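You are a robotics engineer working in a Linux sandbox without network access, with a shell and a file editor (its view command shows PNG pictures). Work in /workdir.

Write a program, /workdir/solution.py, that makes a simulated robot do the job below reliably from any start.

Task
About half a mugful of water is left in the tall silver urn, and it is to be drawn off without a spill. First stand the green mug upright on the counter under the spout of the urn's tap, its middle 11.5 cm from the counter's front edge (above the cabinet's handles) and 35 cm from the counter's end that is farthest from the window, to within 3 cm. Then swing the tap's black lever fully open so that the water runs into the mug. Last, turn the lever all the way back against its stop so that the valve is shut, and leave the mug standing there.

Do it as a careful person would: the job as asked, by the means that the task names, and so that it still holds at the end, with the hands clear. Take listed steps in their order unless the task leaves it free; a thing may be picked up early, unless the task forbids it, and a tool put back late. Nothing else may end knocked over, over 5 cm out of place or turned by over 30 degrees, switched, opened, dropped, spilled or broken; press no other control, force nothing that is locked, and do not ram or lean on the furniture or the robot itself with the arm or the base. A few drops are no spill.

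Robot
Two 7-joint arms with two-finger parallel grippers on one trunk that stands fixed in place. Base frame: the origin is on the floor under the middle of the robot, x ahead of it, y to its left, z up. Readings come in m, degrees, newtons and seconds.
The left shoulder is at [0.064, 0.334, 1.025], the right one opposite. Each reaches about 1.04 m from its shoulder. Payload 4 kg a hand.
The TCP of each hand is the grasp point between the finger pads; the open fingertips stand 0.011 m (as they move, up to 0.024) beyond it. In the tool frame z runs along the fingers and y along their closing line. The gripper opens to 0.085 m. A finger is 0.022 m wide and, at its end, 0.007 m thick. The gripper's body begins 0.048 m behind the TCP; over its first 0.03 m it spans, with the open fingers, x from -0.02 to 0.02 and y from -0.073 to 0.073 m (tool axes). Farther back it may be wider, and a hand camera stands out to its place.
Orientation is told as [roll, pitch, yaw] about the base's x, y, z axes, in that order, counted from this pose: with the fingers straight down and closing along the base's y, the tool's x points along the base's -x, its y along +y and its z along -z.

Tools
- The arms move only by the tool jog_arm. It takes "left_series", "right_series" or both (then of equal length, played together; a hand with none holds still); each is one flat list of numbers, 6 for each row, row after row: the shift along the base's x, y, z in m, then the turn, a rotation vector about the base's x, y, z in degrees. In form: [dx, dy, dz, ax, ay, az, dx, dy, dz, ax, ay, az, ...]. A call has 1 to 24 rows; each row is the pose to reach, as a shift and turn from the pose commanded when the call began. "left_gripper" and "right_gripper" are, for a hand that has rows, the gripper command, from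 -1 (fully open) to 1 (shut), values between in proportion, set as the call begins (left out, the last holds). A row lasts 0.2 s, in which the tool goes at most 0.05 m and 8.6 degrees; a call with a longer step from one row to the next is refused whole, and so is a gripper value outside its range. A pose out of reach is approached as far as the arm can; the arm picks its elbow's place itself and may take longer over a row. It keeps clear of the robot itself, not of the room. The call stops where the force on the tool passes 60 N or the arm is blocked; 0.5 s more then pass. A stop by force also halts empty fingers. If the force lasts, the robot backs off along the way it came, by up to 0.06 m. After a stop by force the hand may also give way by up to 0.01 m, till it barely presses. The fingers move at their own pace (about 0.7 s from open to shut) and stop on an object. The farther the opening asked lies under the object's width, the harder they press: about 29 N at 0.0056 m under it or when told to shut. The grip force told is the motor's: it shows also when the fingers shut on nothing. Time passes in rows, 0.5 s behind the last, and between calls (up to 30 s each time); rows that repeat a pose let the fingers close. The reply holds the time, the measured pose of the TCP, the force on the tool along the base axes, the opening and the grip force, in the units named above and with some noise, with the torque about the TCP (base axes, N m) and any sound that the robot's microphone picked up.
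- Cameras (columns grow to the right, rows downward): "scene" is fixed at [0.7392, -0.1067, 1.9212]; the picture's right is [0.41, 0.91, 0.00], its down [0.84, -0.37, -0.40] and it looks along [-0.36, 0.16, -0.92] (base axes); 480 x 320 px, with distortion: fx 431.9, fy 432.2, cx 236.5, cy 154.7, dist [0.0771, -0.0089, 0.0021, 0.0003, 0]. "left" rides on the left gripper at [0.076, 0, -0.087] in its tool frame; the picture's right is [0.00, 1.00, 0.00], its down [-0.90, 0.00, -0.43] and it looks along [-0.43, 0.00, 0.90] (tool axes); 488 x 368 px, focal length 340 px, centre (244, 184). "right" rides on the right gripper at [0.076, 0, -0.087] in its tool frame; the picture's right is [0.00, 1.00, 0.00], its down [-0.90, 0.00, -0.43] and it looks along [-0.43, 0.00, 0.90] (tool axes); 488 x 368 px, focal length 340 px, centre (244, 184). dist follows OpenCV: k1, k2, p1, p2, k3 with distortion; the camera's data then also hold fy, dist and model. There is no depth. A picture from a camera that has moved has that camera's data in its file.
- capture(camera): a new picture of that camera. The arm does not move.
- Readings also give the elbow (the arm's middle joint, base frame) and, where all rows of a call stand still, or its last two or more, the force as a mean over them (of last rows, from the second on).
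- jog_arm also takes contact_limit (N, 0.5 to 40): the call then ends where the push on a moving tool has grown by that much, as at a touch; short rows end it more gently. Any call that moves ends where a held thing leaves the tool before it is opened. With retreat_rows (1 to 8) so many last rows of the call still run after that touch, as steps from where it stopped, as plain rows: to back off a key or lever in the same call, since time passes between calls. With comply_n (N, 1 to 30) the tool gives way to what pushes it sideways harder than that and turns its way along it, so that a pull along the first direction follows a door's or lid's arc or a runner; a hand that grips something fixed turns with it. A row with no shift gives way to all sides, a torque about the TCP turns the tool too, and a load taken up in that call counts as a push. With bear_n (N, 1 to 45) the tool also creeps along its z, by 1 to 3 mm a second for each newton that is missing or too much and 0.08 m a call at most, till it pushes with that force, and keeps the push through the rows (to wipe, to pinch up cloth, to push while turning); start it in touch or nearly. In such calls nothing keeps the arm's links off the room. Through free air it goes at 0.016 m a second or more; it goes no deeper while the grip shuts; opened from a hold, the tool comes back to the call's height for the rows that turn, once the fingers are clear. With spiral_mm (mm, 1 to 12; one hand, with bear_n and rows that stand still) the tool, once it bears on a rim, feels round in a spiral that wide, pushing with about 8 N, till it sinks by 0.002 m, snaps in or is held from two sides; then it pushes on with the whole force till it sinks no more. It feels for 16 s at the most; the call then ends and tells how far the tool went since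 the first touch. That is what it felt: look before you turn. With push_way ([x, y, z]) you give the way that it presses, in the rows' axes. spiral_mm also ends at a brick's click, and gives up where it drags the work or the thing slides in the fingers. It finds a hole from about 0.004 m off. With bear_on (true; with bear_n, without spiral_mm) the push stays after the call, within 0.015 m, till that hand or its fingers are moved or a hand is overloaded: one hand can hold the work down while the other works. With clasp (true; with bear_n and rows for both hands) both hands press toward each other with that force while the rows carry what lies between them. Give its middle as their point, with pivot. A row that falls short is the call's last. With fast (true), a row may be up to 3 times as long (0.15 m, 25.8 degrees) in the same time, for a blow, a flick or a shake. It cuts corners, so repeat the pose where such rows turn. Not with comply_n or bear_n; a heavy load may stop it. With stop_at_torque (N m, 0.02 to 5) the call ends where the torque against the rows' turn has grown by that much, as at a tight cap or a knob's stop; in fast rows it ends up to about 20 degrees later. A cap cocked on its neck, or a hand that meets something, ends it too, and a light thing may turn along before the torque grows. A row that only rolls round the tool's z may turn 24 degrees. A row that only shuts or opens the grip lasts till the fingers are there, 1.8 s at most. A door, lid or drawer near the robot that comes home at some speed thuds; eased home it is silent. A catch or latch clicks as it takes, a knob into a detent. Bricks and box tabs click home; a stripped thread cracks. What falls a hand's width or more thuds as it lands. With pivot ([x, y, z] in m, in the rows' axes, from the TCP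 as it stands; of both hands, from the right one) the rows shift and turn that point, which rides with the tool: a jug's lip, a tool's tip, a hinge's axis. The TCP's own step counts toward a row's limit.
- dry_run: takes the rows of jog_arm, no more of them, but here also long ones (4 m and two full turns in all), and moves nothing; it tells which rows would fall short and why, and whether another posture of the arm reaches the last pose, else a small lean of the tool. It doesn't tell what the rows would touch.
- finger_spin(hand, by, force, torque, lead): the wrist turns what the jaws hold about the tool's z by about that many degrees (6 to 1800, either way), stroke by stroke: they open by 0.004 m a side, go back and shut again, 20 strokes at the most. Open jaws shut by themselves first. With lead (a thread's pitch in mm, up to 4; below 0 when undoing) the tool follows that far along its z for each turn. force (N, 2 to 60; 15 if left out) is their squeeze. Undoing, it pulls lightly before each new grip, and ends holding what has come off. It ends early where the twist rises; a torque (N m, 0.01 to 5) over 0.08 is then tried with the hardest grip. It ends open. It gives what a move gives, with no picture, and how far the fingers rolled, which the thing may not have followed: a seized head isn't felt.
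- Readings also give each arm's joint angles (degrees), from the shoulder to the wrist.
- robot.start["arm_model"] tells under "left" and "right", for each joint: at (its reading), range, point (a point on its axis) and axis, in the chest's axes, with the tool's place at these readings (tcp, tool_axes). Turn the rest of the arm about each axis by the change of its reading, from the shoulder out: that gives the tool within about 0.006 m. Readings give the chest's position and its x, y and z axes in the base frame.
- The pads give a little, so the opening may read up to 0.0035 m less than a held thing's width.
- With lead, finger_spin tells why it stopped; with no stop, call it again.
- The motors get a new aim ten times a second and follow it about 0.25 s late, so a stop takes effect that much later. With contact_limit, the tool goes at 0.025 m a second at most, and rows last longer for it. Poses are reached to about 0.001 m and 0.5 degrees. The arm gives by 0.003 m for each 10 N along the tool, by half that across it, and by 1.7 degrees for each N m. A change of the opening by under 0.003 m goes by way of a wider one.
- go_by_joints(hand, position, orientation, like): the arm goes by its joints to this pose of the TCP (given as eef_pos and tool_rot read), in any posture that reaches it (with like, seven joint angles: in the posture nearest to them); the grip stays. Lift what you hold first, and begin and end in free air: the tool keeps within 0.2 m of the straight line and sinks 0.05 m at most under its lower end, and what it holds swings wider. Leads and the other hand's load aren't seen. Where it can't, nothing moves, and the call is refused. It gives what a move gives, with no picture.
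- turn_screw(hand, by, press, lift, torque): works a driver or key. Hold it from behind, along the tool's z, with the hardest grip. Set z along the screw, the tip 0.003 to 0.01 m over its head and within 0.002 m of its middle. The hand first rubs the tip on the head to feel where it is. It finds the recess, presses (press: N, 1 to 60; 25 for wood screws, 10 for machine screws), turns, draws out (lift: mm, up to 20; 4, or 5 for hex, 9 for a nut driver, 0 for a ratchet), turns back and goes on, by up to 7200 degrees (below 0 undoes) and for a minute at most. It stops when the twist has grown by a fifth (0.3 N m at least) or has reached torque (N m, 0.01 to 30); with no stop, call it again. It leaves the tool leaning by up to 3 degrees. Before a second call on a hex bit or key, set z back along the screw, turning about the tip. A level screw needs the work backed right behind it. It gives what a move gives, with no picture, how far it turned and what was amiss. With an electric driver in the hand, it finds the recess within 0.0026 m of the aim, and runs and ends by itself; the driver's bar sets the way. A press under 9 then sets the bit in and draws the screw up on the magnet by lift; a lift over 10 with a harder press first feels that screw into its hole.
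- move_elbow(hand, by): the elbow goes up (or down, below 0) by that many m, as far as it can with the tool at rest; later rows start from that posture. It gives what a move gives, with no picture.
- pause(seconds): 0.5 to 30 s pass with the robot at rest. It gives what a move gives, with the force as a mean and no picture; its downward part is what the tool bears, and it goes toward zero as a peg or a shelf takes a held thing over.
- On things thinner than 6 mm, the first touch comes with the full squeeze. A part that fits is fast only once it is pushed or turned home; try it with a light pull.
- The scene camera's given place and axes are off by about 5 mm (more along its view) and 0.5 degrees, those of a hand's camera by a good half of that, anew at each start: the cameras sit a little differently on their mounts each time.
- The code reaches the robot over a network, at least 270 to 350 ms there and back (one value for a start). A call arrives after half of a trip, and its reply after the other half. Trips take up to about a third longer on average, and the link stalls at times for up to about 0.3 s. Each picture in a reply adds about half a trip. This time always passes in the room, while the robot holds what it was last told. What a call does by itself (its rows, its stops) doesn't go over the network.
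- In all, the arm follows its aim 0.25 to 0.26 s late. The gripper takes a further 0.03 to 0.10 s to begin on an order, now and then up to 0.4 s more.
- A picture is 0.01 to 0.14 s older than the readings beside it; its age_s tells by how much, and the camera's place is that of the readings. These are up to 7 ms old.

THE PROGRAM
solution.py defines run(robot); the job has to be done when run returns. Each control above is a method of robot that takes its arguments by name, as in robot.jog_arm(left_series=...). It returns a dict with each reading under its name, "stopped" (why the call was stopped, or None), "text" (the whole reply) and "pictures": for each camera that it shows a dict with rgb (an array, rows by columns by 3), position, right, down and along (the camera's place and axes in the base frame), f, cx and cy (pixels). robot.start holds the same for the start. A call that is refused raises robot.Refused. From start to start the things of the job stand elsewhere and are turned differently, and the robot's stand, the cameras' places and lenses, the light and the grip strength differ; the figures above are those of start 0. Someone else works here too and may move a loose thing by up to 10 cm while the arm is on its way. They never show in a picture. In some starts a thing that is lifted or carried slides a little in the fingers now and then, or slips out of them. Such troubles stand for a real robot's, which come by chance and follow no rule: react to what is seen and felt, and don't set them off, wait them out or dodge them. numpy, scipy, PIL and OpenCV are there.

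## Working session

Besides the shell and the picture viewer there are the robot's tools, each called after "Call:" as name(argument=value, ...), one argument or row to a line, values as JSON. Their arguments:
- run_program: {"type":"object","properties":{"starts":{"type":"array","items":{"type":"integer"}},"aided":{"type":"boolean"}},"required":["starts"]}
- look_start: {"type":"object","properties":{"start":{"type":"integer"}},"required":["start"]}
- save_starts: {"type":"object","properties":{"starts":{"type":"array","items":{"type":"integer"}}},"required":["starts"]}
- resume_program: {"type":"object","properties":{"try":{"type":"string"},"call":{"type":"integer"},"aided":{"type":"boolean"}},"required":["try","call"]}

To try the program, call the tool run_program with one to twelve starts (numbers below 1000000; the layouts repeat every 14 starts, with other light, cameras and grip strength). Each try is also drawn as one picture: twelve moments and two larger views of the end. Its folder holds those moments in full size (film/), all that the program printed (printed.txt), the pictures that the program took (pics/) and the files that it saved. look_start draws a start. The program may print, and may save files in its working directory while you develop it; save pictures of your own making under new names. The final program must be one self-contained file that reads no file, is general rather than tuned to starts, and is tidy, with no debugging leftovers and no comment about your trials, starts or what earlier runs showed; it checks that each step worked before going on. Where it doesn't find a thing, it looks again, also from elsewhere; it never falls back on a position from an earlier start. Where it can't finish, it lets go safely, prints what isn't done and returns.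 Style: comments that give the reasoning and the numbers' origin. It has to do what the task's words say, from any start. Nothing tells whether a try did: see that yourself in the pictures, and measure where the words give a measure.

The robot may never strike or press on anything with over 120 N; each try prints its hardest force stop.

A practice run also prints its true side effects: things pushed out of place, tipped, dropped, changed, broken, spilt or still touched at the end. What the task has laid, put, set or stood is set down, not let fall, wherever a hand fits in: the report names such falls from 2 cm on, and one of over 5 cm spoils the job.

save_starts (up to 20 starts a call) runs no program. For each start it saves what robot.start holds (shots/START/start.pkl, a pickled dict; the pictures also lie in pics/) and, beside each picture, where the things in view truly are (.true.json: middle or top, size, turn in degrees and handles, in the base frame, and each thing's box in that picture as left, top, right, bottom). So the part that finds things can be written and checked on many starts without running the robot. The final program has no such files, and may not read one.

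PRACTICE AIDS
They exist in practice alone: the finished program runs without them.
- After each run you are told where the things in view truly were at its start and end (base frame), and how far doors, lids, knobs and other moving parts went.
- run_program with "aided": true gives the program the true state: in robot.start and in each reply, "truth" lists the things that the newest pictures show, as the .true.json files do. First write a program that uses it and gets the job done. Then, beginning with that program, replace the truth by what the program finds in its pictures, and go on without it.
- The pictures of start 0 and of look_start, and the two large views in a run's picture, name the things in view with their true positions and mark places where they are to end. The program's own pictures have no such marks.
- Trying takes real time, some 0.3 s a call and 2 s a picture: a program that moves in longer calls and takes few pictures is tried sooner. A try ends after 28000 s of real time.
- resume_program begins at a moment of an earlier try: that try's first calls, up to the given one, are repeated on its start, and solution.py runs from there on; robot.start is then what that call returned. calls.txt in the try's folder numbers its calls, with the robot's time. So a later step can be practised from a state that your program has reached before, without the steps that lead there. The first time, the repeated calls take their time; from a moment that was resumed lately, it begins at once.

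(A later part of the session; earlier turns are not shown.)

```bash
cd /workdir && sed -n 420,1049p solution.py | head -c 29000
```

```text
def green_votes(view):
    return contrast(view.green - 0.17, 0.1).astype(np.float32)


def lip_greenness(view, foot):
    """Both mugs are white inside, so from above the thin lip tells them apart:
    this is over 0.08 for the green one and under 0.03 for the white one."""
    radii = MUG_RADIUS + np.linspace(-0.003, 0.002, 6)[:, None, None]
    lip = view.sample(view.visible(view.green), foot + MUG_HEIGHT * UP + radii * RING)
    return np.nanmean(np.fmax.reduce(lip))


def find_mugs(view, counter):
    """The green mug and the white one; None for one that is not seen."""
    green = white = None
    feet = sorted(find_rims(view, counter), key=lambda foot: lip_greenness(view, foot))
    if feet and lip_greenness(view, feet[-1]) > GREEN_LIP:
        foot = feet.pop()
        green = Mug(foot, find_handle(view, foot, green_votes(view)))
    if feet:
        around = feet[0] + 2 * MUG_RADIUS * RING + MUG_HEIGHT * UP
        bluer, lighter = (image - np.nanmedian(view.sample(view.visible(image), around))
                          for image in (view.blue, view.light))
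        glaze = np.minimum(contrast(bluer - 0.12, 0.1), contrast(lighter + 0.6, 0.1))
        top = counter.corner + box_corners((0, 0.6), (0, 0.6)) @ [counter.along, counter.inward]
        glaze[view.outline(top) == 0] = np.nan      # things on the floor may be as blue
        white = Mug(feet[0], find_handle(view, feet[0], glaze.astype(np.float32)))
    return green, white


def refine_green(view, mug):
    """The green mug to about 1 mm, from a close picture; None if it is not
    standing within 1 cm of where it was thought.  The fit is to the step from
    the white inside to the green lip, whose radius seems to grow with blur."""
    lip = view.visible(view.green - 0.5 * view.light)

    def score(pose, slack):
        edge = np.append(pose[:2], COUNTER_Z + MUG_HEIGHT) + pose[2] * RING
        step = view.sample(lip, edge + 0.0011 * RING) - view.sample(lip, edge - 0.0011 * slack * RING)
        return np.nansum(np.tanh(step / 0.4)) / max(np.isfinite(step).sum(), len(RING) / 3)

    radius = MUG_RADIUS - 0.0012
    place, _ = fit(lambda at, slack: score([*at, radius], slack), mug.foot[:2], [0.0015] * 2, reach=6)
    pose = best_near(lambda at: score(at, 1), [*place, radius], [0.0004, 0.0004, 0.0003], reach=4)
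    foot = np.append(pose[:2], COUNTER_Z)
    # A circle that merely crosses or touches the lip gets under a fifth of the votes.
    if score(pose, 1) < 0.35 or lip_greenness(view, foot) < GREEN_LIP:
        return None
    handle = find_handle(view, foot, green_votes(view))
    return Mug(foot, mug.handle if handle is None else handle)


def mug_inside(view, foot):
    """Brightness of the mug's far inner wall, from its bottom (first row) up to
    6 cm, against that of the rows above any half filling."""
    around = heading_of(foot - view.eye) + np.linspace(-30, 30, 25)
    heights = np.arange(0.006, 0.062, 0.002)[:, None, None]
    wall = view.sample(view.light, foot + (MUG_RADIUS - 0.004) * way(around) + heights * UP)
    return wall - wall[-6:].mean()


# ------------------------------------------------------------------ planning

# A way to hold the mug: the tool's tilt, the TCP's height on the mug, and how
# far the mug is lifted.  Held steeply, the hand passes over the other mug, but
# its camera would meet the lever.  Held at 52 degrees, the camera stays 14 mm
# from the lever and the palm 7 mm over the handle.  The mug is carried low, so
# that it stays upright if it slips; under the spout it is barely lifted.
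Hold = namedtuple("Hold", "tilt height lift")
CARRY, SLIDE = Hold(35.0, 0.073, 0.012), Hold(52.0, 0.081, 0.0015)

# All within radius of the level line from a to b, from the counter up to top.
Prism = namedtuple("Prism", "a b radius top")

RIGHT_SHOULDER = np.array([0.064, -0.334, 1.025])
LEAST_ROOM = 0.004                                  # twice the error of a close look


def filled(spacing, *ranges):
    """Points throughout a box."""
    return box_corners(*[np.linspace(a, b, int(np.ceil((b - a) / spacing)) + 1) for a, b in ranges])


def hand_shape():
    """Points of the open hand in the tool frame; the parts behind the palm are measured in pictures."""
    half = np.vstack([
        filled(0.012, (-0.011, 0.011), (0.0425, 0.055), (-0.033, 0.012)),   # finger
        filled(0.014, (-0.020, 0.020), (0.035, 0.073), (-0.090, -0.033)),   # knuckle
        filled(0.014, (-0.020, 0.020), (0.0, 0.035), (-0.083, -0.048)),     # palm
        filled(0.014, (-0.056, -0.030), (0.0, 0.015), (-0.120, -0.083)),    # box under it
        filled(0.017, (0.066, 0.100), (0.0, 0.017), (-0.115, -0.083)),      # camera
        filled(0.040, (-0.040, 0.080), (0.0, 0.040), (-0.170, -0.100)),     # body
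        filled(0.060, (-0.060, 0.060), (0.0, 0.060), (-0.350, -0.170))])    # wrist
    return np.unique(np.vstack([half, half * [1, -1, 1]]), axis=0)


HAND = hand_shape()


def hand_pose(foot, heading, hold):
    return foot + hold.height * UP, tool_axes(heading, hold.tilt)


def hand_points(foot, heading, hold, backs=(0.0,)):
    """The hand at a mug, and drawn back from it by these distances."""
    position, axes = hand_pose(foot, heading, hold)
    return np.vstack([position + (HAND - [0, 0, back]) @ axes.T for back in backs])


def mug_points(mug):
    handle = np.linspace(MUG_RADIUS, HANDLE_REACH, 5)[:, None] * way(mug.handle)
    aside = HANDLE_WIDTH / 2 * way(mug.handle + 90)
    return mug.foot + np.vstack([MUG_RADIUS * RING[::3], handle + aside, handle - aside])


def handle_prism(mug):
    if mug.handle is None:                          # not seen: it may be anywhere round the mug
        return Prism(mug.foot, mug.foot, HANDLE_REACH, HANDLE_TOP)
    end = mug.foot + (HANDLE_REACH - HANDLE_WIDTH / 2) * way(mug.handle)
    return Prism(mug.foot, end, HANDLE_WIDTH / 2, HANDLE_TOP)


def mug_prisms(mug):
    return [Prism(mug.foot, mug.foot, MUG_RADIUS, MUG_HEIGHT), handle_prism(mug)]


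def urn_prisms(tap):
    """The urn, and its heat dial, 27 degrees round from the tap."""
    axis = tap.foot - AXIS_TO_SPOUT * way(tap.outward)
    dial = axis + 0.135 * way(tap.outward - 27)
    return [Prism(axis, axis, URN_RADIUS, 0.6), Prism(dial, dial, 0.02, 0.075)]


def tap_prisms(tap):
    root = tap.foot - (AXIS_TO_SPOUT - URN_RADIUS) * way(tap.outward)
    return [Prism(tap.foot, root, TAP_RADIUS, PIVOT_HEIGHT + LEVER_LENGTH)]


def crowding(points, prisms):
    """Sum of 1 / distance from these points to each prism; infinite if one is too near."""
    total = 0.0
    for prism in prisms:
        line, offset = (prism.b - prism.a)[:2], points[:, :2] - prism.a[:2]
        share = np.clip(offset @ line / max(line @ line, 1e-9), 0, 1)
        beside = np.hypot(*(offset - share[:, None] * line).T) - prism.radius
        above = points[:, 2] - COUNTER_Z - prism.top
        room = np.hypot(np.maximum(beside, 0), np.maximum(above, 0)).min()
        if room < LEAST_ROOM:
            return np.inf
        total += 1 / room
    return total


def plan_move(mug, goal, hold, counter, tap, white):
    """A way to bring the mug to goal, with its handle as nearly outward as may
    be: the stations (foot, hand's heading) from grip to release, or None."""
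    for_mug = urn_prisms(tap) + (mug_prisms(white) if white else [])
    for_hand = for_mug + tap_prisms(tap)
    if hold is CARRY:                               # lifted, the mug does not fit under the spout
        for_mug = for_hand

    def grips(foot, prisms):
        """Cost of each heading for coming or going there.  The wrist bends to
        75 degrees aside of the line from the shoulder."""
        ahead = heading_of(foot - RIGHT_SHOULDER)
        backs = (0.0, 0.01, 0.02, 0.04, 0.07, 0.11)
        costs = {ahead + turn: crowding(hand_points(foot, ahead + turn, hold, backs), prisms)
                 + (turn / 15) ** 2 for turn in range(-75, 76, 5)}
        return [(heading, cost) for heading, cost in costs.items() if np.isfinite(cost)]

    def ends_cost(pick, drop):
        """A handle 30 degrees off outward is as bad as passing a thing by 1 cm."""
        left = Mug(goal, mug.handle + drop[0] - pick[0])
        return pick[1] + drop[1] + crowding(mug_points(left), for_mug) + (
            wrap(left.handle - tap.outward) / 3) ** 2

    def route_cost(stations):
        """A detour of 10 cm is as bad as passing a thing by 3 cm."""
        steps = [(a[0] + share * (b[0] - a[0]), a[1] + share * (b[1] - a[1]))
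                 for a, b in zip(stations, stations[1:])
                 for share in np.linspace(0, 1, int(apart(a[0], b[0]) / 0.015 + abs(b[1] - a[1]) / 15) + 2)]
        cost = 330 * sum(apart(a[0], b[0]) for a, b in zip(stations, stations[1:]))
        cost += crowding(np.vstack([mug_points(Mug(foot, mug.handle + heading - stations[0][1]))
                                    for foot, heading in steps[1:]]), for_mug)
        if np.isfinite(cost):
            cost += crowding(np.vstack([hand_points(*step, hold) for step in steps]), for_hand)
        return cost

    # A bend may lie where the mug is well on the counter and short of the urn's side and its cord.
    bends = [counter.corner + u * counter.along + v * counter.inward
             for u in np.arange(0.06, FROM_END - 0.04, 0.03) for v in np.arange(0.06, 0.43, 0.03)]
    ends = sorted((ends_cost(pick, drop), pick[0], drop[0]) for pick, drop in
                  product(grips(mug.foot, for_hand + [handle_prism(mug)]), grips(goal, for_hand)))
    for cost, pick, drop in ends[:40:4]:
        routes = [[(mug.foot, pick), (goal, drop)]]
        if hold is CARRY:
            routes += [[(mug.foot, pick), (bend, pick + share * (drop - pick)), (goal, drop)]
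                       for bend in bends for share in (0.2, 0.5, 0.8)]
        route = min(routes, key=route_cost)
        if np.isfinite(cost + route_cost(route)):
            return route
    return None


# -------------------------------------------------------------------- motion

OPEN, SHUT = -1.0, 1.0
FREE_HEIGHT = 0.18      # with the TCP so high, the whole hand is at least 7 cm over the mugs


def opening(gap):
    """The gripper's command for this gap."""
    return max(OPEN, 1 - 2 * gap / FULL_OPENING)


class Hand:
    """One arm.  Each call starts from the measured pose, so errors do not add up."""

    def __init__(self, robot, side):
        self.robot, self.side = robot, side
        self.read(robot.start)

    def read(self, reply):
        side = self.side
        self.position, self.axes = read_pose(reply, side)
        self.gap = reply[side + "_finger_gap"]
        self.force = np.array(reply.get(side + "_mean force", reply[side + "_force"]))
        return not reply.get("stopped")

    def jog(self, poses, grip=None, **guards):
        """One call with these poses as its rows; False if it was stopped."""
        rows = [[*(position - self.position), *turn_between(self.axes, axes)] for position, axes in poses]
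        order = {self.side + "_series": [float(x) for x in np.ravel(rows)]}
        if grip is not None:
            order[self.side + "_gripper"] = grip
        return self.read(self.robot.jog_arm(**order, **guards))

    def move(self, position, axes=None, step=0.04, still=1, **options):
        """Go straight to a pose; False if stopped or out of reach.  The rows keep
        under the limits of 0.05 m, 8.6 degrees and 24 to a call; what a call
        leaves undone, the next one does."""
        axes = self.axes if axes is None else axes
        for _ in range(4):
            shift, turn = position - self.position, turn_between(self.axes, axes)
            count = int(max(np.linalg.norm(shift) / step, np.linalg.norm(turn) / 8)) + 1
            poses = [(self.position + share * shift,
                      Rotation.from_rotvec(share * turn, degrees=True).as_matrix() @ self.axes)
                     for share in np.arange(1, min(count, 20) + 1) / count]
            if not self.jog(poses + poses[-1:] * still, **options):
                return False
            if (count <= 20 and np.linalg.norm(position - self.position) < 0.005
                    and np.linalg.norm(turn_between(self.axes, axes)) < 3):
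                return True
        return False

    def grip(self, command):
        """Move the fingers; they take 0.7 s and may begin 0.5 s late."""
        self.jog([(self.position, self.axes)] * 6, grip=command)

    def back_off(self, distance):
        """Draw the hand back along its fingers, the way that it came."""
        return self.move(self.position - distance * self.axes[:, 2], contact_limit=10)

    def rise(self):
        """Back off to the height at which the hand may move about freely."""
        low = COUNTER_Z + FREE_HEIGHT - self.position[2]
        if low > 0.005:
            self.move(self.position - low / max(-self.axes[2, 2], 0.5) * self.axes[:, 2])

    def travel(self, position, axes):
        """Go to a pose through the free air over the mugs, with open fingers."""
        self.rise()
        return self.move(position, axes, grip=OPEN)


# ----------------------------------------------------------------------- job

# Views of the counter's free part: straight down on all of it, then aslant at its
# front, its back and its end.  Each is the point looked at (from the corner, along
# and inward), the heading from the front edge, and the tilt, pitch and distance.
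COUNTER_VIEWS = ((0.18, 0.20, 65, 26, 90, 0.50), (0.25, 0.14, 35, 40, 70, 0.42),
                 (0.17, 0.43, 90, 40, 70, 0.44), (0.08, 0.17, 90, 20, 85, 0.45))


class Job:
    """The steps of the job, and what is known of the things so far."""

    def __init__(self, robot):
        self.robot = robot
        self.hand = Hand(robot, "right")
        self.camera = HandCamera(robot.start)
        self.counter = self.tap = self.goal = self.mug = self.white = None
        self.lever = 0.0                            # its angle, as last seen or set
        self.shut_angle = self.dry_inside = None    # lever and mug as seen before any water ran
        self.water_drawn, self.tap_shut = False, True

    # ---- looking

    def shoot(self):
        """What the hand camera's view is made of."""
        picture = self.robot.capture(camera="right")["pictures"]["right"]
        return picture, self.hand.position, self.hand.gap

    def look(self):
        return self.camera.view(*self.shoot())

    def aim(self, target, heading, tilt, pitch, distance):
        """Bring the camera to this distance from target, which then lies pitch below level."""
        axes = tool_axes(heading, tilt)
        sight = np.cos(np.radians(pitch)) * way(heading) - np.sin(np.radians(pitch)) * UP
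        self.hand.travel(target - distance * sight - axes @ CAMERA_IN_TOOL, axes)

    def aim_at_counter(self, attempt):
        u, v, turn, *camera = COUNTER_VIEWS[attempt]
        corner, along, inward = self.counter
        self.aim(corner + u * along + v * inward, heading_of(along) + turn, *camera)

    def aim_at_tap(self, turn):
        """At the lever's height over the mug's place, heading turned from the counter's front edge."""
        target = stated_place(self.counter) + 0.03 * self.counter.along + 0.17 * UP
        self.aim(target, heading_of(self.counter.along) + turn, 55, 45, 0.24)

    def clear_arms(self):
        """Take the left hand aside and the right one out of the scene camera's way."""
        left, height = Hand(self.robot, "left"), COUNTER_Z + 0.3
        if left.position[1] < 0.3:                  # round its own shoulder, not close by it
            left.move(np.array([0.36, 0.33, height]))
        left.move(np.array([0.28, 0.52, height]))
        if left.position[1] < 0.4:
            raise Unfinished("the left hand cannot be moved out of the way")
        # Half a roll brings the camera to the far side; the last joint allows only this way round.
        for heading in (90, 0):
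            self.hand.move(np.array([0.33, -0.2, height]), tool_axes(heading, 0))

    def find_counter_and_tap(self):
        """The scene camera tells roughly where the counter is.  The hand camera
        then measures its edges from above, and the tap from two sides."""
        scene = View(self.robot.capture(camera="scene")["pictures"]["scene"])
        self.counter = search_counter(scene) or search_counter(View(self.robot.start["pictures"]["scene"]))
        for heading in (20, 50, -10):
            if self.counter is None:                # look down on what lies before the robot
                self.aim(np.array([0.42, 0.0, COUNTER_Z]), heading, 26, 90, 0.5)
                self.counter = search_counter(self.look())
        if self.counter is None:
            raise Unfinished("the counter is not seen")

        pictures = [self.robot.start["pictures"]["right"]]
        for attempt, turns in enumerate(((40, 0), (30, -10), (20, -20))):
            self.aim_at_counter(attempt)
            shots = [self.shoot()]
            for turn in turns:
                self.aim_at_tap(turn)
                shots.append(self.shoot())
            pictures += [shot[0] for shot in shots]
            if not self.camera.calibrate(pictures):
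                continue
            above, *sides = [self.camera.view(*shot) for shot in shots]
            counter = refine_counter(above, self.counter)
            self.counter = counter or self.counter
            self.tap = find_tap(sides, self.counter)
            if counter and self.tap:
                return
        raise Unfinished("the fingers, the counter's edges or the tap are not seen")

    def survey(self):
        """Find the mugs anew from above, and from elsewhere while one is missing."""
        self.mug = self.white = None
        for attempt in range(len(COUNTER_VIEWS)):
            self.aim_at_counter(attempt)
            green, white = find_mugs(self.look(), self.counter)
            self.white = white or self.white
            if green and green.handle is not None:
                self.mug = green
            if self.mug and self.white:
                return
        if self.mug is None:
            raise Unfinished("the green mug is not seen standing on the counter")

    def sees_mug(self, view=None):
        """Whether the mug is still where it was thought; its exact place is noted."""
        self.mug = self.mug and refine_green(view or self.look(), self.mug)
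        return self.mug is not None

    # ---- the mug

    def choose_goal(self):
        """The task's place is about 3 cm from the spout.  The mug's axis goes
        16 mm towards it from the spout, which leaves the stream 19 mm from the
        wall; with the handle outward, the middle of the whole is at the place."""
        offset = stated_place(self.counter) - self.tap.foot
        self.goal = self.tap.foot + offset * 0.016 / max(np.linalg.norm(offset), 0.016)
        if apart(self.goal, stated_place(self.counter)) > PLACE_TOLERANCE:
            raise Unfinished("the spout is not over the place that the task names")

    def mug_is_placed(self, within=0.009):
        """Within 9 mm of the goal, the stream still falls 10 mm inside the wall."""
        return (self.mug is not None and apart(self.mug.foot, self.goal) < within
                and abs(wrap(self.mug.handle - self.tap.outward)) < 45)

    def take_mug(self, heading, hold):
        """Grip the mug; False, with the hand empty, if it is not as expected.
        It is looked at again at each stage, as someone may have moved it."""
        hand, axes = self.hand, tool_axes(heading, hold.tilt)

        def short_of_mug(distance):
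            return self.mug.foot + hold.height * UP - distance * axes[:, 2]

        far = (FREE_HEIGHT - hold.height) / -axes[2, 2]
        if (hand.travel(short_of_mug(far), axes) and self.sees_mug()
                and hand.move(short_of_mug(0.07), axes) and self.sees_mug()
                and hand.move(short_of_mug(0.04), axes, contact_limit=5)
                and hand.move(short_of_mug(0.0), axes, contact_limit=5)):
            if self.sees_mug() and apart(self.mug.foot, hand.position) < 0.006:
                hand.grip(SHUT)
                if self.holds_mug():
                    return True
        self.mug = None
        self.let_go()
        return False

    def holds_mug(self):
        """The opening may read 3.5 mm less than the mug's width."""
        return -0.005 < self.hand.gap - 2 * MUG_RADIUS < 0.004

    def carry_mug(self, route, hold):
        """Lift the mug and follow the route; False if something changed on the
        way.  A mug that slides down in the fingers leaves its 3 N on the counter."""
        hand = self.hand
        height = hand.position[2] + hold.lift - COUNTER_Z
        hand.move(hand.position + hold.lift * UP, step=0.004, still=3)
        load = hand.force
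        for (foot, heading), (next_foot, next_heading) in zip(route, route[1:]):
            count = int(apart(foot, next_foot) / 0.06 + abs(next_heading - heading) / 90) + 1
            for share in np.arange(1, count + 1) / count:
                position = foot + share * (next_foot - foot) + height * UP
                axes = tool_axes(heading + share * (next_heading - heading), hold.tilt)
                arrived = hand.move(position, axes, step=0.005, still=3, contact_limit=4)
                if not arrived or not self.holds_mug() or np.linalg.norm(hand.force - load) > 2.2:
                    return False
        return True

    def let_go(self):
        """Set a held mug down by touch, open the fingers and back off."""
        hand = self.hand
        if self.holds_mug():
            hand.move(hand.position - (CARRY.lift + 0.008) * UP, step=0.0015, contact_limit=3)
        elif hand.gap < 2 * MUG_RADIUS and hand.position[2] < COUNTER_Z + MUG_HEIGHT + 0.03:
            # A finger may be inside the mug or its handle: opening fully would push it.
            hand.grip(opening(hand.gap + 0.012))
            hand.move(hand.position + 0.05 * UP, contact_limit=10)
        hand.grip(OPEN)
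        if hand.position[2] < COUNTER_Z + FREE_HEIGHT - 0.02:
            hand.back_off(0.07)

    def move_mug(self):
        """One move towards its place: a carry to 6 cm before the spout, where the
        lifted mug is 1 cm clear of the tap, or from about there a slide under it."""
        tap, goal = self.tap, self.goal
        staging = tap.foot + 0.06 * way(tap.outward)
        turned_out = abs(wrap(self.mug.handle - tap.outward)) < 50
        near = apart(self.mug.foot, (goal + staging) / 2) < 0.045
        under_tap = apart(self.mug.foot, tap.foot) < MUG_RADIUS + TAP_RADIUS + LEAST_ROOM
        hold = SLIDE if under_tap or near and turned_out else CARRY
        route = plan_move(self.mug, goal if hold is SLIDE else staging, hold, self.counter, tap, self.white)
        if route is None:
            raise Unfinished("there is no room to move the mug")
        heading = route[0][1]
        if not self.take_mug(heading, hold):
            return
        undisturbed = self.carry_mug([(self.mug.foot, heading)] + route[1:], hold)
        self.mug = Mug(np.append(self.hand.position[:2], COUNTER_Z),
                       self.mug.handle + heading_of(self.hand.axes[:, 2]) - heading)
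        self.let_go()
        if undisturbed or hold is SLIDE:
            self.sees_mug()
        else:                                       # it may have met something: look all round
            self.mug = None

    def stand_mug(self):
        """Move the mug until it is seen in its place.  Each slip or surprise costs a round."""
        for _ in range(15):
            if self.mug is None:
                self.survey()
            if self.mug_is_placed(within=0.007):    # leaves 2 mm for the error of later looks
                return
            self.move_mug()
        raise Unfinished("the mug does not come to stand in its place")

    # ---- the tap

    def look_at_tap(self):
        """A view of the lever and into the mug; the lever's angle is noted."""
        for turn in (0, -10, 35):
            self.aim_at_tap(turn)
            view = self.look()
            angle = lever_angle(view, self.tap)
            if angle is not None:
                self.lever = angle
                return view
        raise Unfinished("the lever is not seen")

    def swing(self, stop):
        """Swing the lever to its open or shut stop; True if that was felt.
        Only the pads' lower corners pinch it, 16 mm from its end, and lightly
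        (3 mm under its width), so that it can turn between them while the hand
        keeps its tilt.  At 67 degrees, neither end of the swing turns it out.
        A lever already near the stop need not turn, and is pinched half as hard
        again, so that the pads do not slide before the stop is felt."""
        hand, tap, sense = self.hand, self.tap, 1 if stop == LEVER_OPEN else -1
        pinch = 0.003 if abs(self.lever - stop) > 8 else 0.0045
        axes, radius = tool_axes(tap.outward + 180, 67), LEVER_LENGTH - 0.016
        centre = tap.foot + PIVOT_HEIGHT * UP - axes @ [-0.008, 0.0, 0.019]     # of the TCP's arc

        def at(angle):
            return centre + radius * lever_way(tap, angle)

        if not hand.travel(at(self.lever) - 0.06 * axes[:, 2], axes):
            return False
        if sense > 0 and not (self.sees_mug() and self.mug_is_placed()):
            return False                            # the last look before water runs
        felt = False
        if hand.move(at(self.lever), axes, contact_limit=6):
            self.tap_shut = False
            hand.grip(opening(LEVER_WIDTH - pinch))
            if abs(hand.gap - LEVER_WIDTH) < 0.0025:
                angles = np.arange(self.lever, stop - 5 * sense, 3 * sense)
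                if len(angles):
                    hand.jog([(at(angle), axes) for angle in angles], contact_limit=12)
                self.lever = stop
                felt = self.press_home(centre, sense)
            hand.grip(OPEN)
        hand.back_off(0.05)
        return felt

    def press_home(self, centre, sense):
        """The lever runs at 3 N: go on round the arc in short steps until it
        holds 7 N.  It is let go under that load, so it cannot spring back."""
        hand = self.hand
        for _ in range(10):
            arm = hand.position - centre
            angle = np.degrees(np.arctan2(arm @ way(self.tap.outward), arm[2]))
            onward = sense * lever_way(self.tap, angle + 90)
            hand.move(hand.position + 0.0015 * onward, still=3)
            if -hand.force @ onward > 7:
                return True
        return False

    def draw_water(self):
        """Open the tap and watch until the urn is empty.  It ends early, without
        the water drawn, if the mug is not in its place."""
        view = self.look_at_tap()
        if not (self.sees_mug(view) and self.mug_is_placed()):
            return
        if self.dry_inside is None:
            self.shut_angle, self.dry_inside = self.lever, mug_inside(view, self.mug.foot)
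        for _ in range(4):
            felt = self.swing(LEVER_OPEN)
            if not self.mug_is_placed():
                return
            view = self.look_at_tap()
            # A pixel at the lever's end is 1 degree; the touch tells the last few.
            if felt and self.lever - self.shut_angle > LEVER_OPEN - 5:
                break
        else:
            raise Unfinished("the lever does not open beyond %.0f degrees" % self.lever)

        # A stream changes the brightness in the mug by over 0.5 from one picture to
        # the next, and grain by under 0.15.  Water lightens its dark bottom by 0.3.
        foot, calm = self.mug.foot, 0
        inside = mug_inside(view, foot)
        for _ in range(15):
            self.robot.pause(seconds=5)
            view = self.look()
            if not (self.sees_mug(view) and self.mug_is_placed()):
                return
            before, inside = inside, mug_inside(view, foot)
            calm = calm + 1 if np.abs(inside - before).max() < 0.25 else 0
            if calm >= 2 and (inside - self.dry_inside)[:4].mean() > 0.1:
                self.water_drawn = True
                return
        raise Unfinished("the water is not seen to have run out into the mug")

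    def shut_tap(self):
        """Shut the tap if it may be open: the stop must be felt, and the lever seen upright."""
        for _ in range(5):
            if self.tap_shut:
                return
            felt = self.swing(0.0)
            self.look_at_tap()
            self.tap_shut = felt and self.lever - self.shut_angle < 3.5
        if not self.tap_shut:
            raise Unfinished("the lever is not felt and seen against its stop")

    # ---- the whole

    def work(self):
        self.clear_arms()
        self.find_counter_and_tap()
        self.choose_goal()
        for _ in range(3):                          # again if the mug is taken from its place
            self.stand_mug()
            if not self.water_drawn:
       
```

```bash
cd /workdir && tail -n 48 solution.py; for s in 2002 2003 2007 2008 2009 2010 2013; do d=runs/020_start$s; echo "== $s"; ls $d; ls $d/pics | grep png | tr '\n' ' '; echo; done; head -20 runs/020_start2003/calls.txt; cat runs/020_start2003/pics/$(ls runs/020_start2003/pics | grep json | sed -n 8p)
```

```text
    def shut_tap(self):
        """Shut the tap if it may be open: the stop must be felt, and the lever seen upright."""
        for _ in range(5):
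            if self.tap_shut:
                return
            felt = self.swing(0.0)
            self.look_at_tap()
            self.tap_shut = felt and self.lever - self.shut_angle < 3.5
        if not self.tap_shut:
            raise Unfinished("the lever is not felt and seen against its stop")

    # ---- the whole

    def work(self):
        self.clear_arms()
        self.find_counter_and_tap()
        self.choose_goal()
        for _ in range(3):                          # again if the mug is taken from its place
            self.stand_mug()
            if not self.water_drawn:
                self.draw_water()
            self.shut_tap()
            if self.water_drawn and self.sees_mug() and self.mug_is_placed():
                return
        raise Unfinished("the mug does not stay in its place")

    def give_up(self, trouble):
        """Let go, shut the tap if that can be done, and tell what is left."""
        try:
            self.let_go()
            self.shut_tap()
            self.hand.rise()
        except (Unfinished, self.robot.Refused) as further:
            trouble = "%s; %s" % (trouble, further)
        steps = {"mug under the spout": self.mug_is_placed(), "water drawn": self.water_drawn,
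                 "tap shut": self.tap_shut}
        undone = ", ".join(step for step, done in steps.items() if not done)
        print("Stopped: %s.  Not done: %s." % (trouble, undone or "the last check"))


def run(robot):
    job = Job(robot)
    try:
        job.work()
    except (Unfinished, robot.Refused) as trouble:
        job.give_up(trouble)
    else:
        print("Done: the water is in the green mug under the spout, and the tap is shut.")
== 2002
calls.txt
film
film.png
pics
printed.txt
solution.py
000_left.png 000_right.png 000_scene.png 007_scene.png 010_right.png 014_right.png 016_right.png 019_right.png 021_right.png 024_right.png 028_right.png 049_right.png 052_right.png 055_right.png 059_right.png 068_right.png 071_right.png 074_right.png 088_right.png 091_right.png 093_right.png 110_right.png 111_right.png 
== 2003
calls.txt
film
film.png
pics
printed.txt
solution.py
000_left.png 000_right.png 000_scene.png 008_scene.png 010_right.png 013_right.png 015_right.png 018_right.png 020_right.png 023_right.png 027_right.png 038_right.png 041_right.png 043_right.png 047_right.png 065_right.png 068_right.png 071_right.png 074_right.png 083_right.png 087_right.png 089_right.png 109_right.png 112_right.png 115_right.png 131_right.png 132_right.png 
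== 2007
calls.txt
film
film.png
pics
printed.txt
solution.py
000_left.png 000_right.png 000_scene.png 008_scene.png 010_right.png 013_right.png 015_right.png 018_right.png 020_right.png 023_right.png 027_right.png 038_right.png 041_right.png 043_right.png 047_right.png 067_right.png 070_right.png 072_right.png 076_right.png 085_right.png 089_right.png 091_right.png 112_right.png 114_right.png 125_right.png 127_right.png 130_right.png 147_right.png 148_right.png 
== 2008
calls.txt
film
film.png
pics
printed.txt
solution.py
000_left.png 000_right.png 000_scene.png 008_scene.png 010_right.png 013_right.png 015_right.png 018_right.png 020_right.png 023_right.png 028_right.png 031_right.png 033_right.png 037_right.png 055_right.png 059_right.png 061_right.png 065_right.png 074_right.png 078_right.png 080_right.png 084_right.png 092_right.png 096_right.png 098_right.png 119_right.png 121_right.png 124_right.png 141_right.png 142_right.png 
== 2009
calls.txt
film
film.png
pics
printed.txt
solution.py
000_left.png 000_right.png 000_scene.png 008_scene.png 010_right.png 013_right.png 015_right.png 018_right.png 020_right.png 023_right.png 028_right.png 032_right.png 034_right.png 038_right.png 057_right.png 061_right.png 063_right.png 067_right.png 076_right.png 080_right.png 082_right.png 099_right.png 101_right.png 104_right.png 121_right.png 122_right.png 
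== 2010
calls.txt
film
film.png
pics
printed.txt
solution.py
000_left.png 000_right.png 000_scene.png 009_scene.png 011_right.png 014_right.png 016_right.png 019_right.png 021_right.png 024_right.png 029_right.png 032_right.png 034_right.png 038_right.png 056_right.png 060_right.png 062_right.png 066_right.png 075_right.png 079_right.png 081_right.png 103_right.png 105_right.png 116_right.png 119_right.png 121_right.png 143_right.png 153_right.png 154_right.png 
== 2013
calls.txt
film
film.png
pics
printed.txt
solution.py
000_left.png 000_right.png 000_scene.png 008_scene.png 010_right.png 013_right.png 015_right.png 018_right.png 020_right.png 023_right.png 027_right.png 040_right.png 043_right.png 045_right.png 049_right.png 066_right.png 069_right.png 072_right.png 075_right.png 084_right.png 088_right.png 090_right.png 106_right.png 109_right.png 111_right.png 127_right.png 128_right.png 
1 4.9 s jog_arm
2 7.1 s jog_arm
3 8.5 s jog_arm
4 12.1 s jog_arm
5 15.5 s jog_arm
6 15.9 s capture
7 18.8 s jog_arm
8 19.2 s capture
9 22.1 s jog_arm
10 22.4 s capture
11 24.9 s jog_arm
12 25.3 s capture
13 29.8 s jog_arm
14 30.2 s capture
15 34.4 s jog_arm
16 34.9 s capture
17 36.5 s jog_arm
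18 36.9 s capture
19 39.3 s jog_arm
20 42.0 s jog_arm
{"position": [0.4714, 0.0486, 1.4249], "right": [0.3437, -0.9391, -0.0022], "down": [-0.9391, -0.3437, -0.0057], "along": [0.0046, 0.004, -1.0], "f": 340.1, "cx": 244.0, "cy": 184.0, "age_s": 0.029}
```

```bash
cd /workdir && cat > /tmp/sheet.py <<'E'
from PIL import Image, ImageDraw
def sheet(rows, out):
    W,H=300,226
    n=max(len(r[1]) for r in rows)
    im=Image.new("RGB",(W*n,H*len(rows)))
    for j,(s,ids) in enumerate(rows):
        for i,k in enumerate(ids):
            p=Image.open(f"runs/020_start{s}/pics/{k:03d}_right.png").convert("RGB").resize((W,H))
            d=ImageDraw.Draw(p); d.rectangle((0,0,80,12),fill=0); d.text((2,0),f"{s} #{k}",fill=(255,255,0))
            im.paste(p,(i*W,j*H))
    im.save(out)
sheet([(2003,[18,27,38,41,47,65]),(2007,[18,27,38,41,47,67]),(2013,[18,27,40,43,49,66]),
       (2008,[18,20,23,28,31,37]),(2009,[18,20,23,28,32,38]),(2010,[19,21,24,29,32,38])],"v/extra_mug.png")
sheet([(2008,[65,74,78,80,84,92]),(2007,[91,112,114,125,127,130]),(2010,[103,105,116,119,143,153])],"v/extra_lever.png")
E
python3 /tmp/sheet.py
```

```text
(no output)
```

View /workdir/v/extra_mug.png

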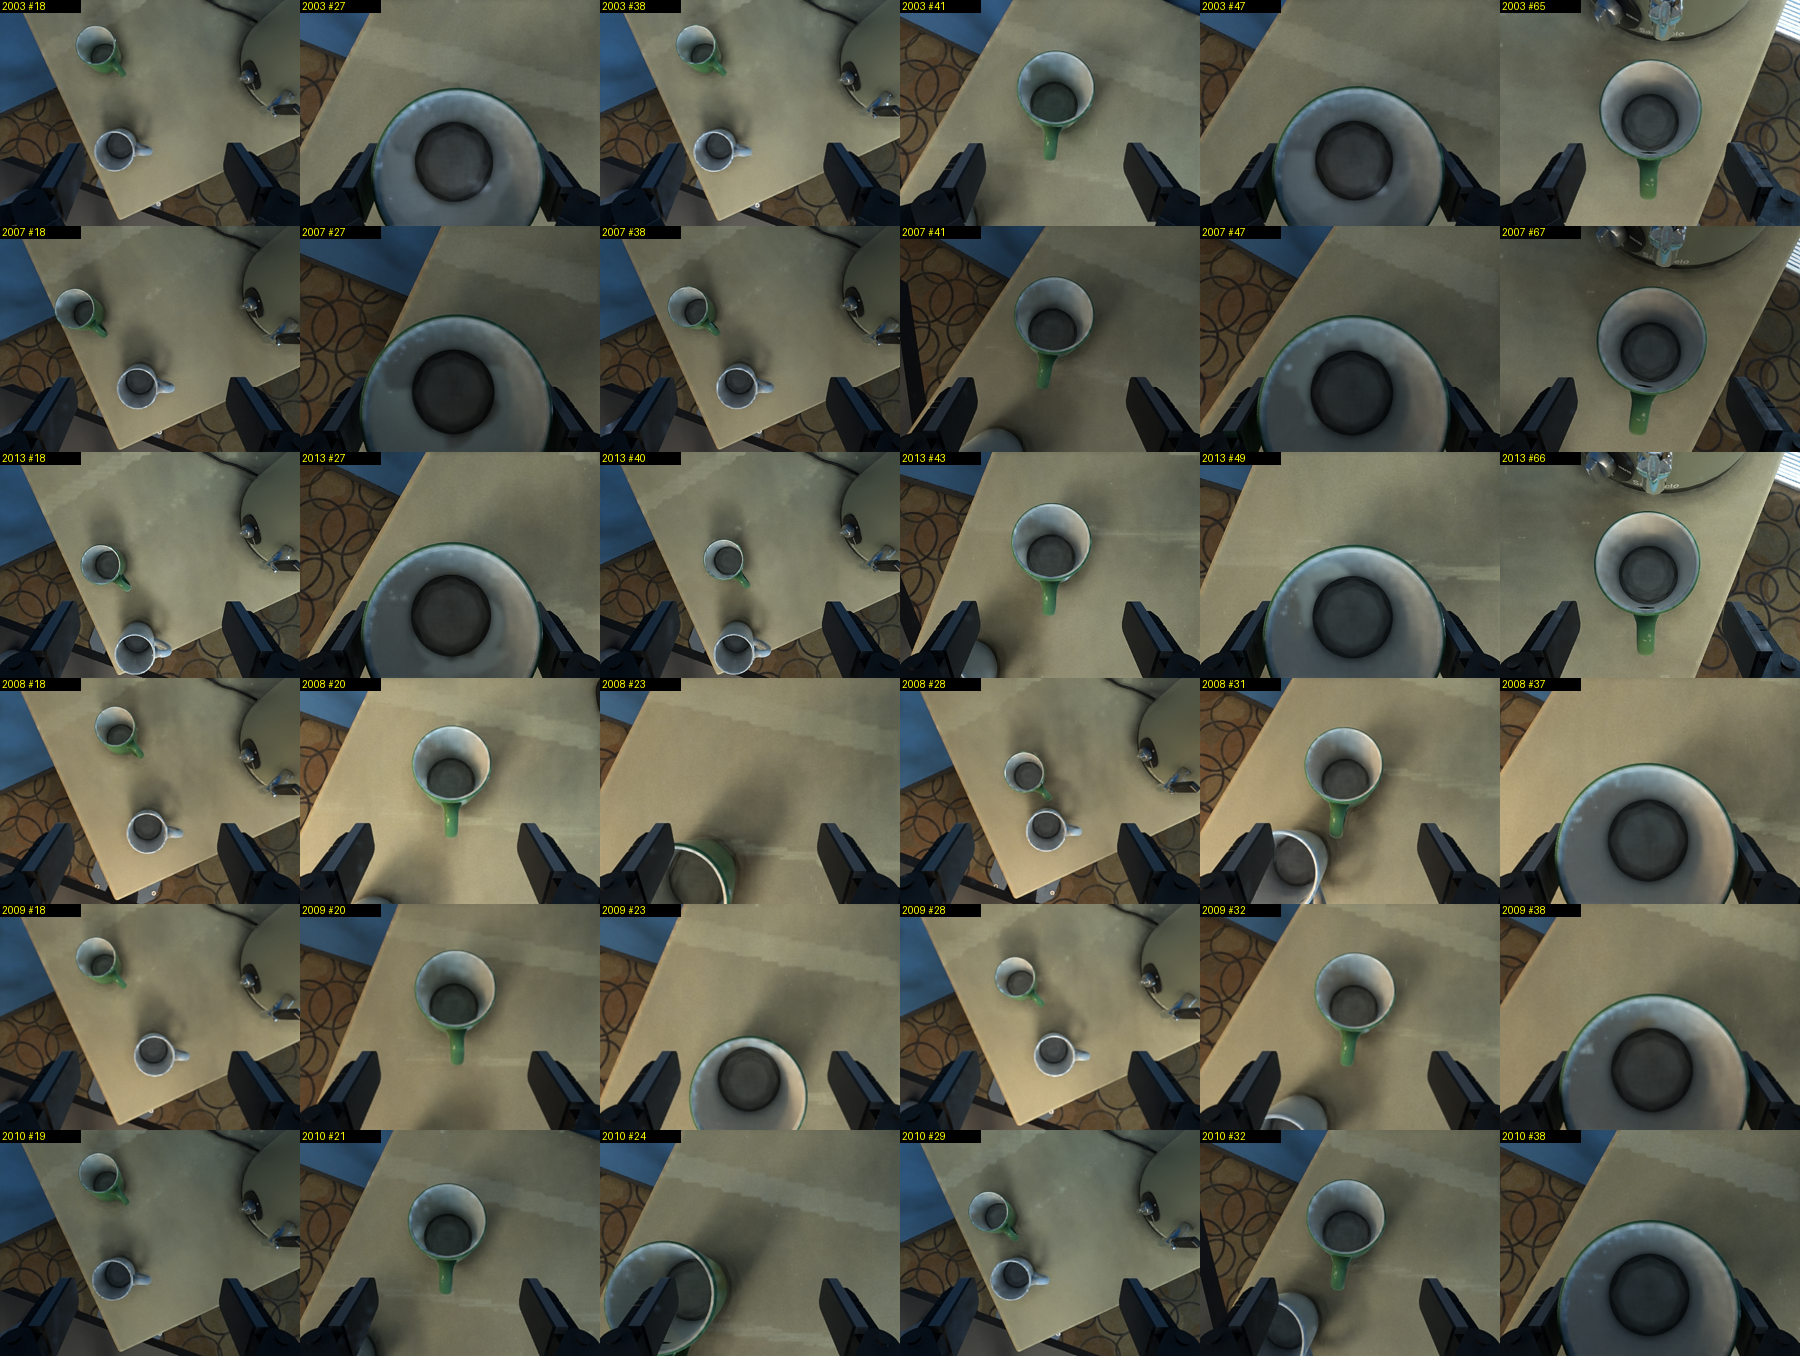

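View /workdir/v/extra_lever.png

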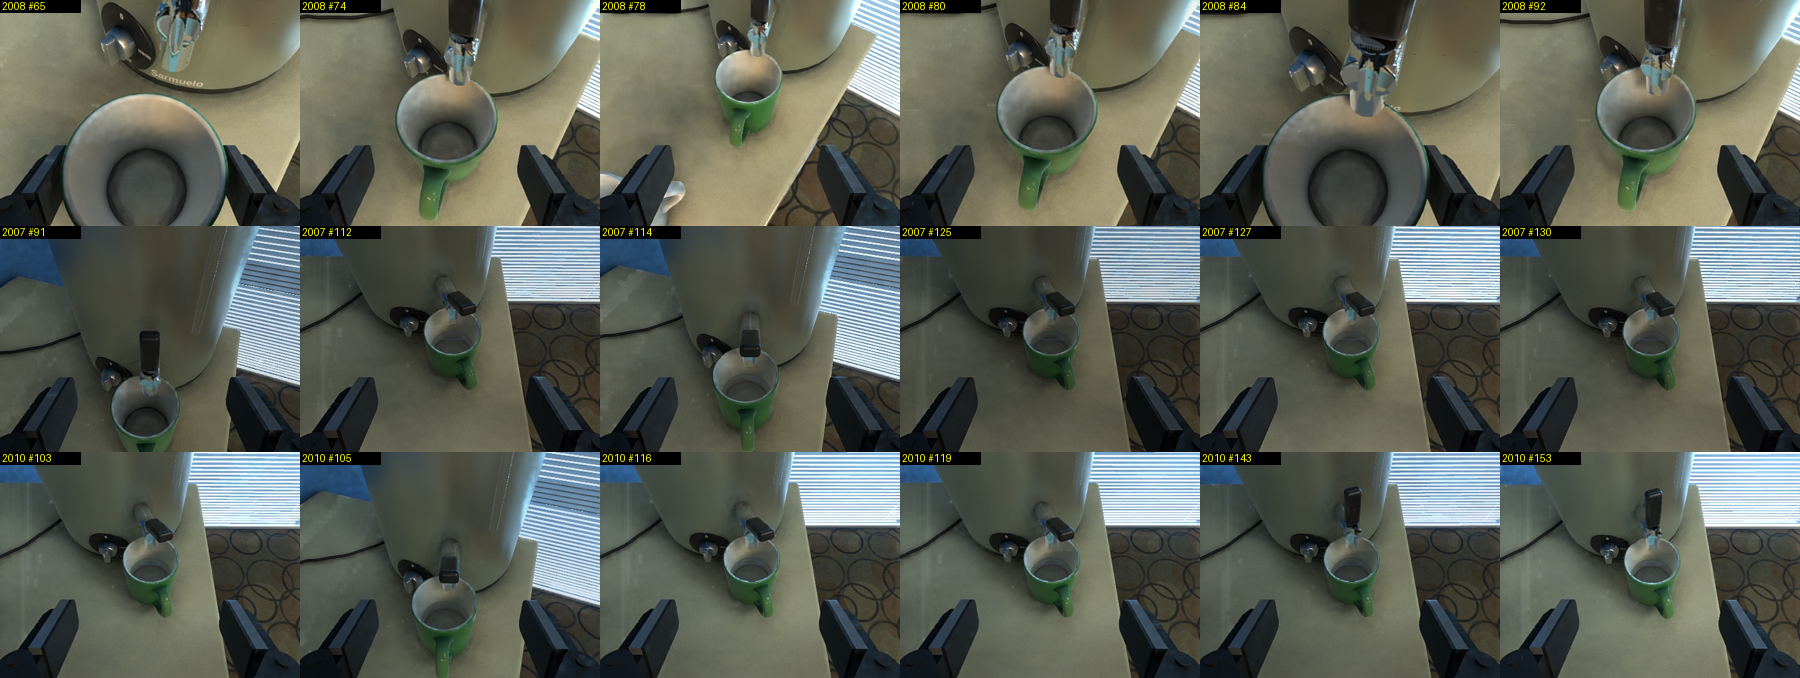

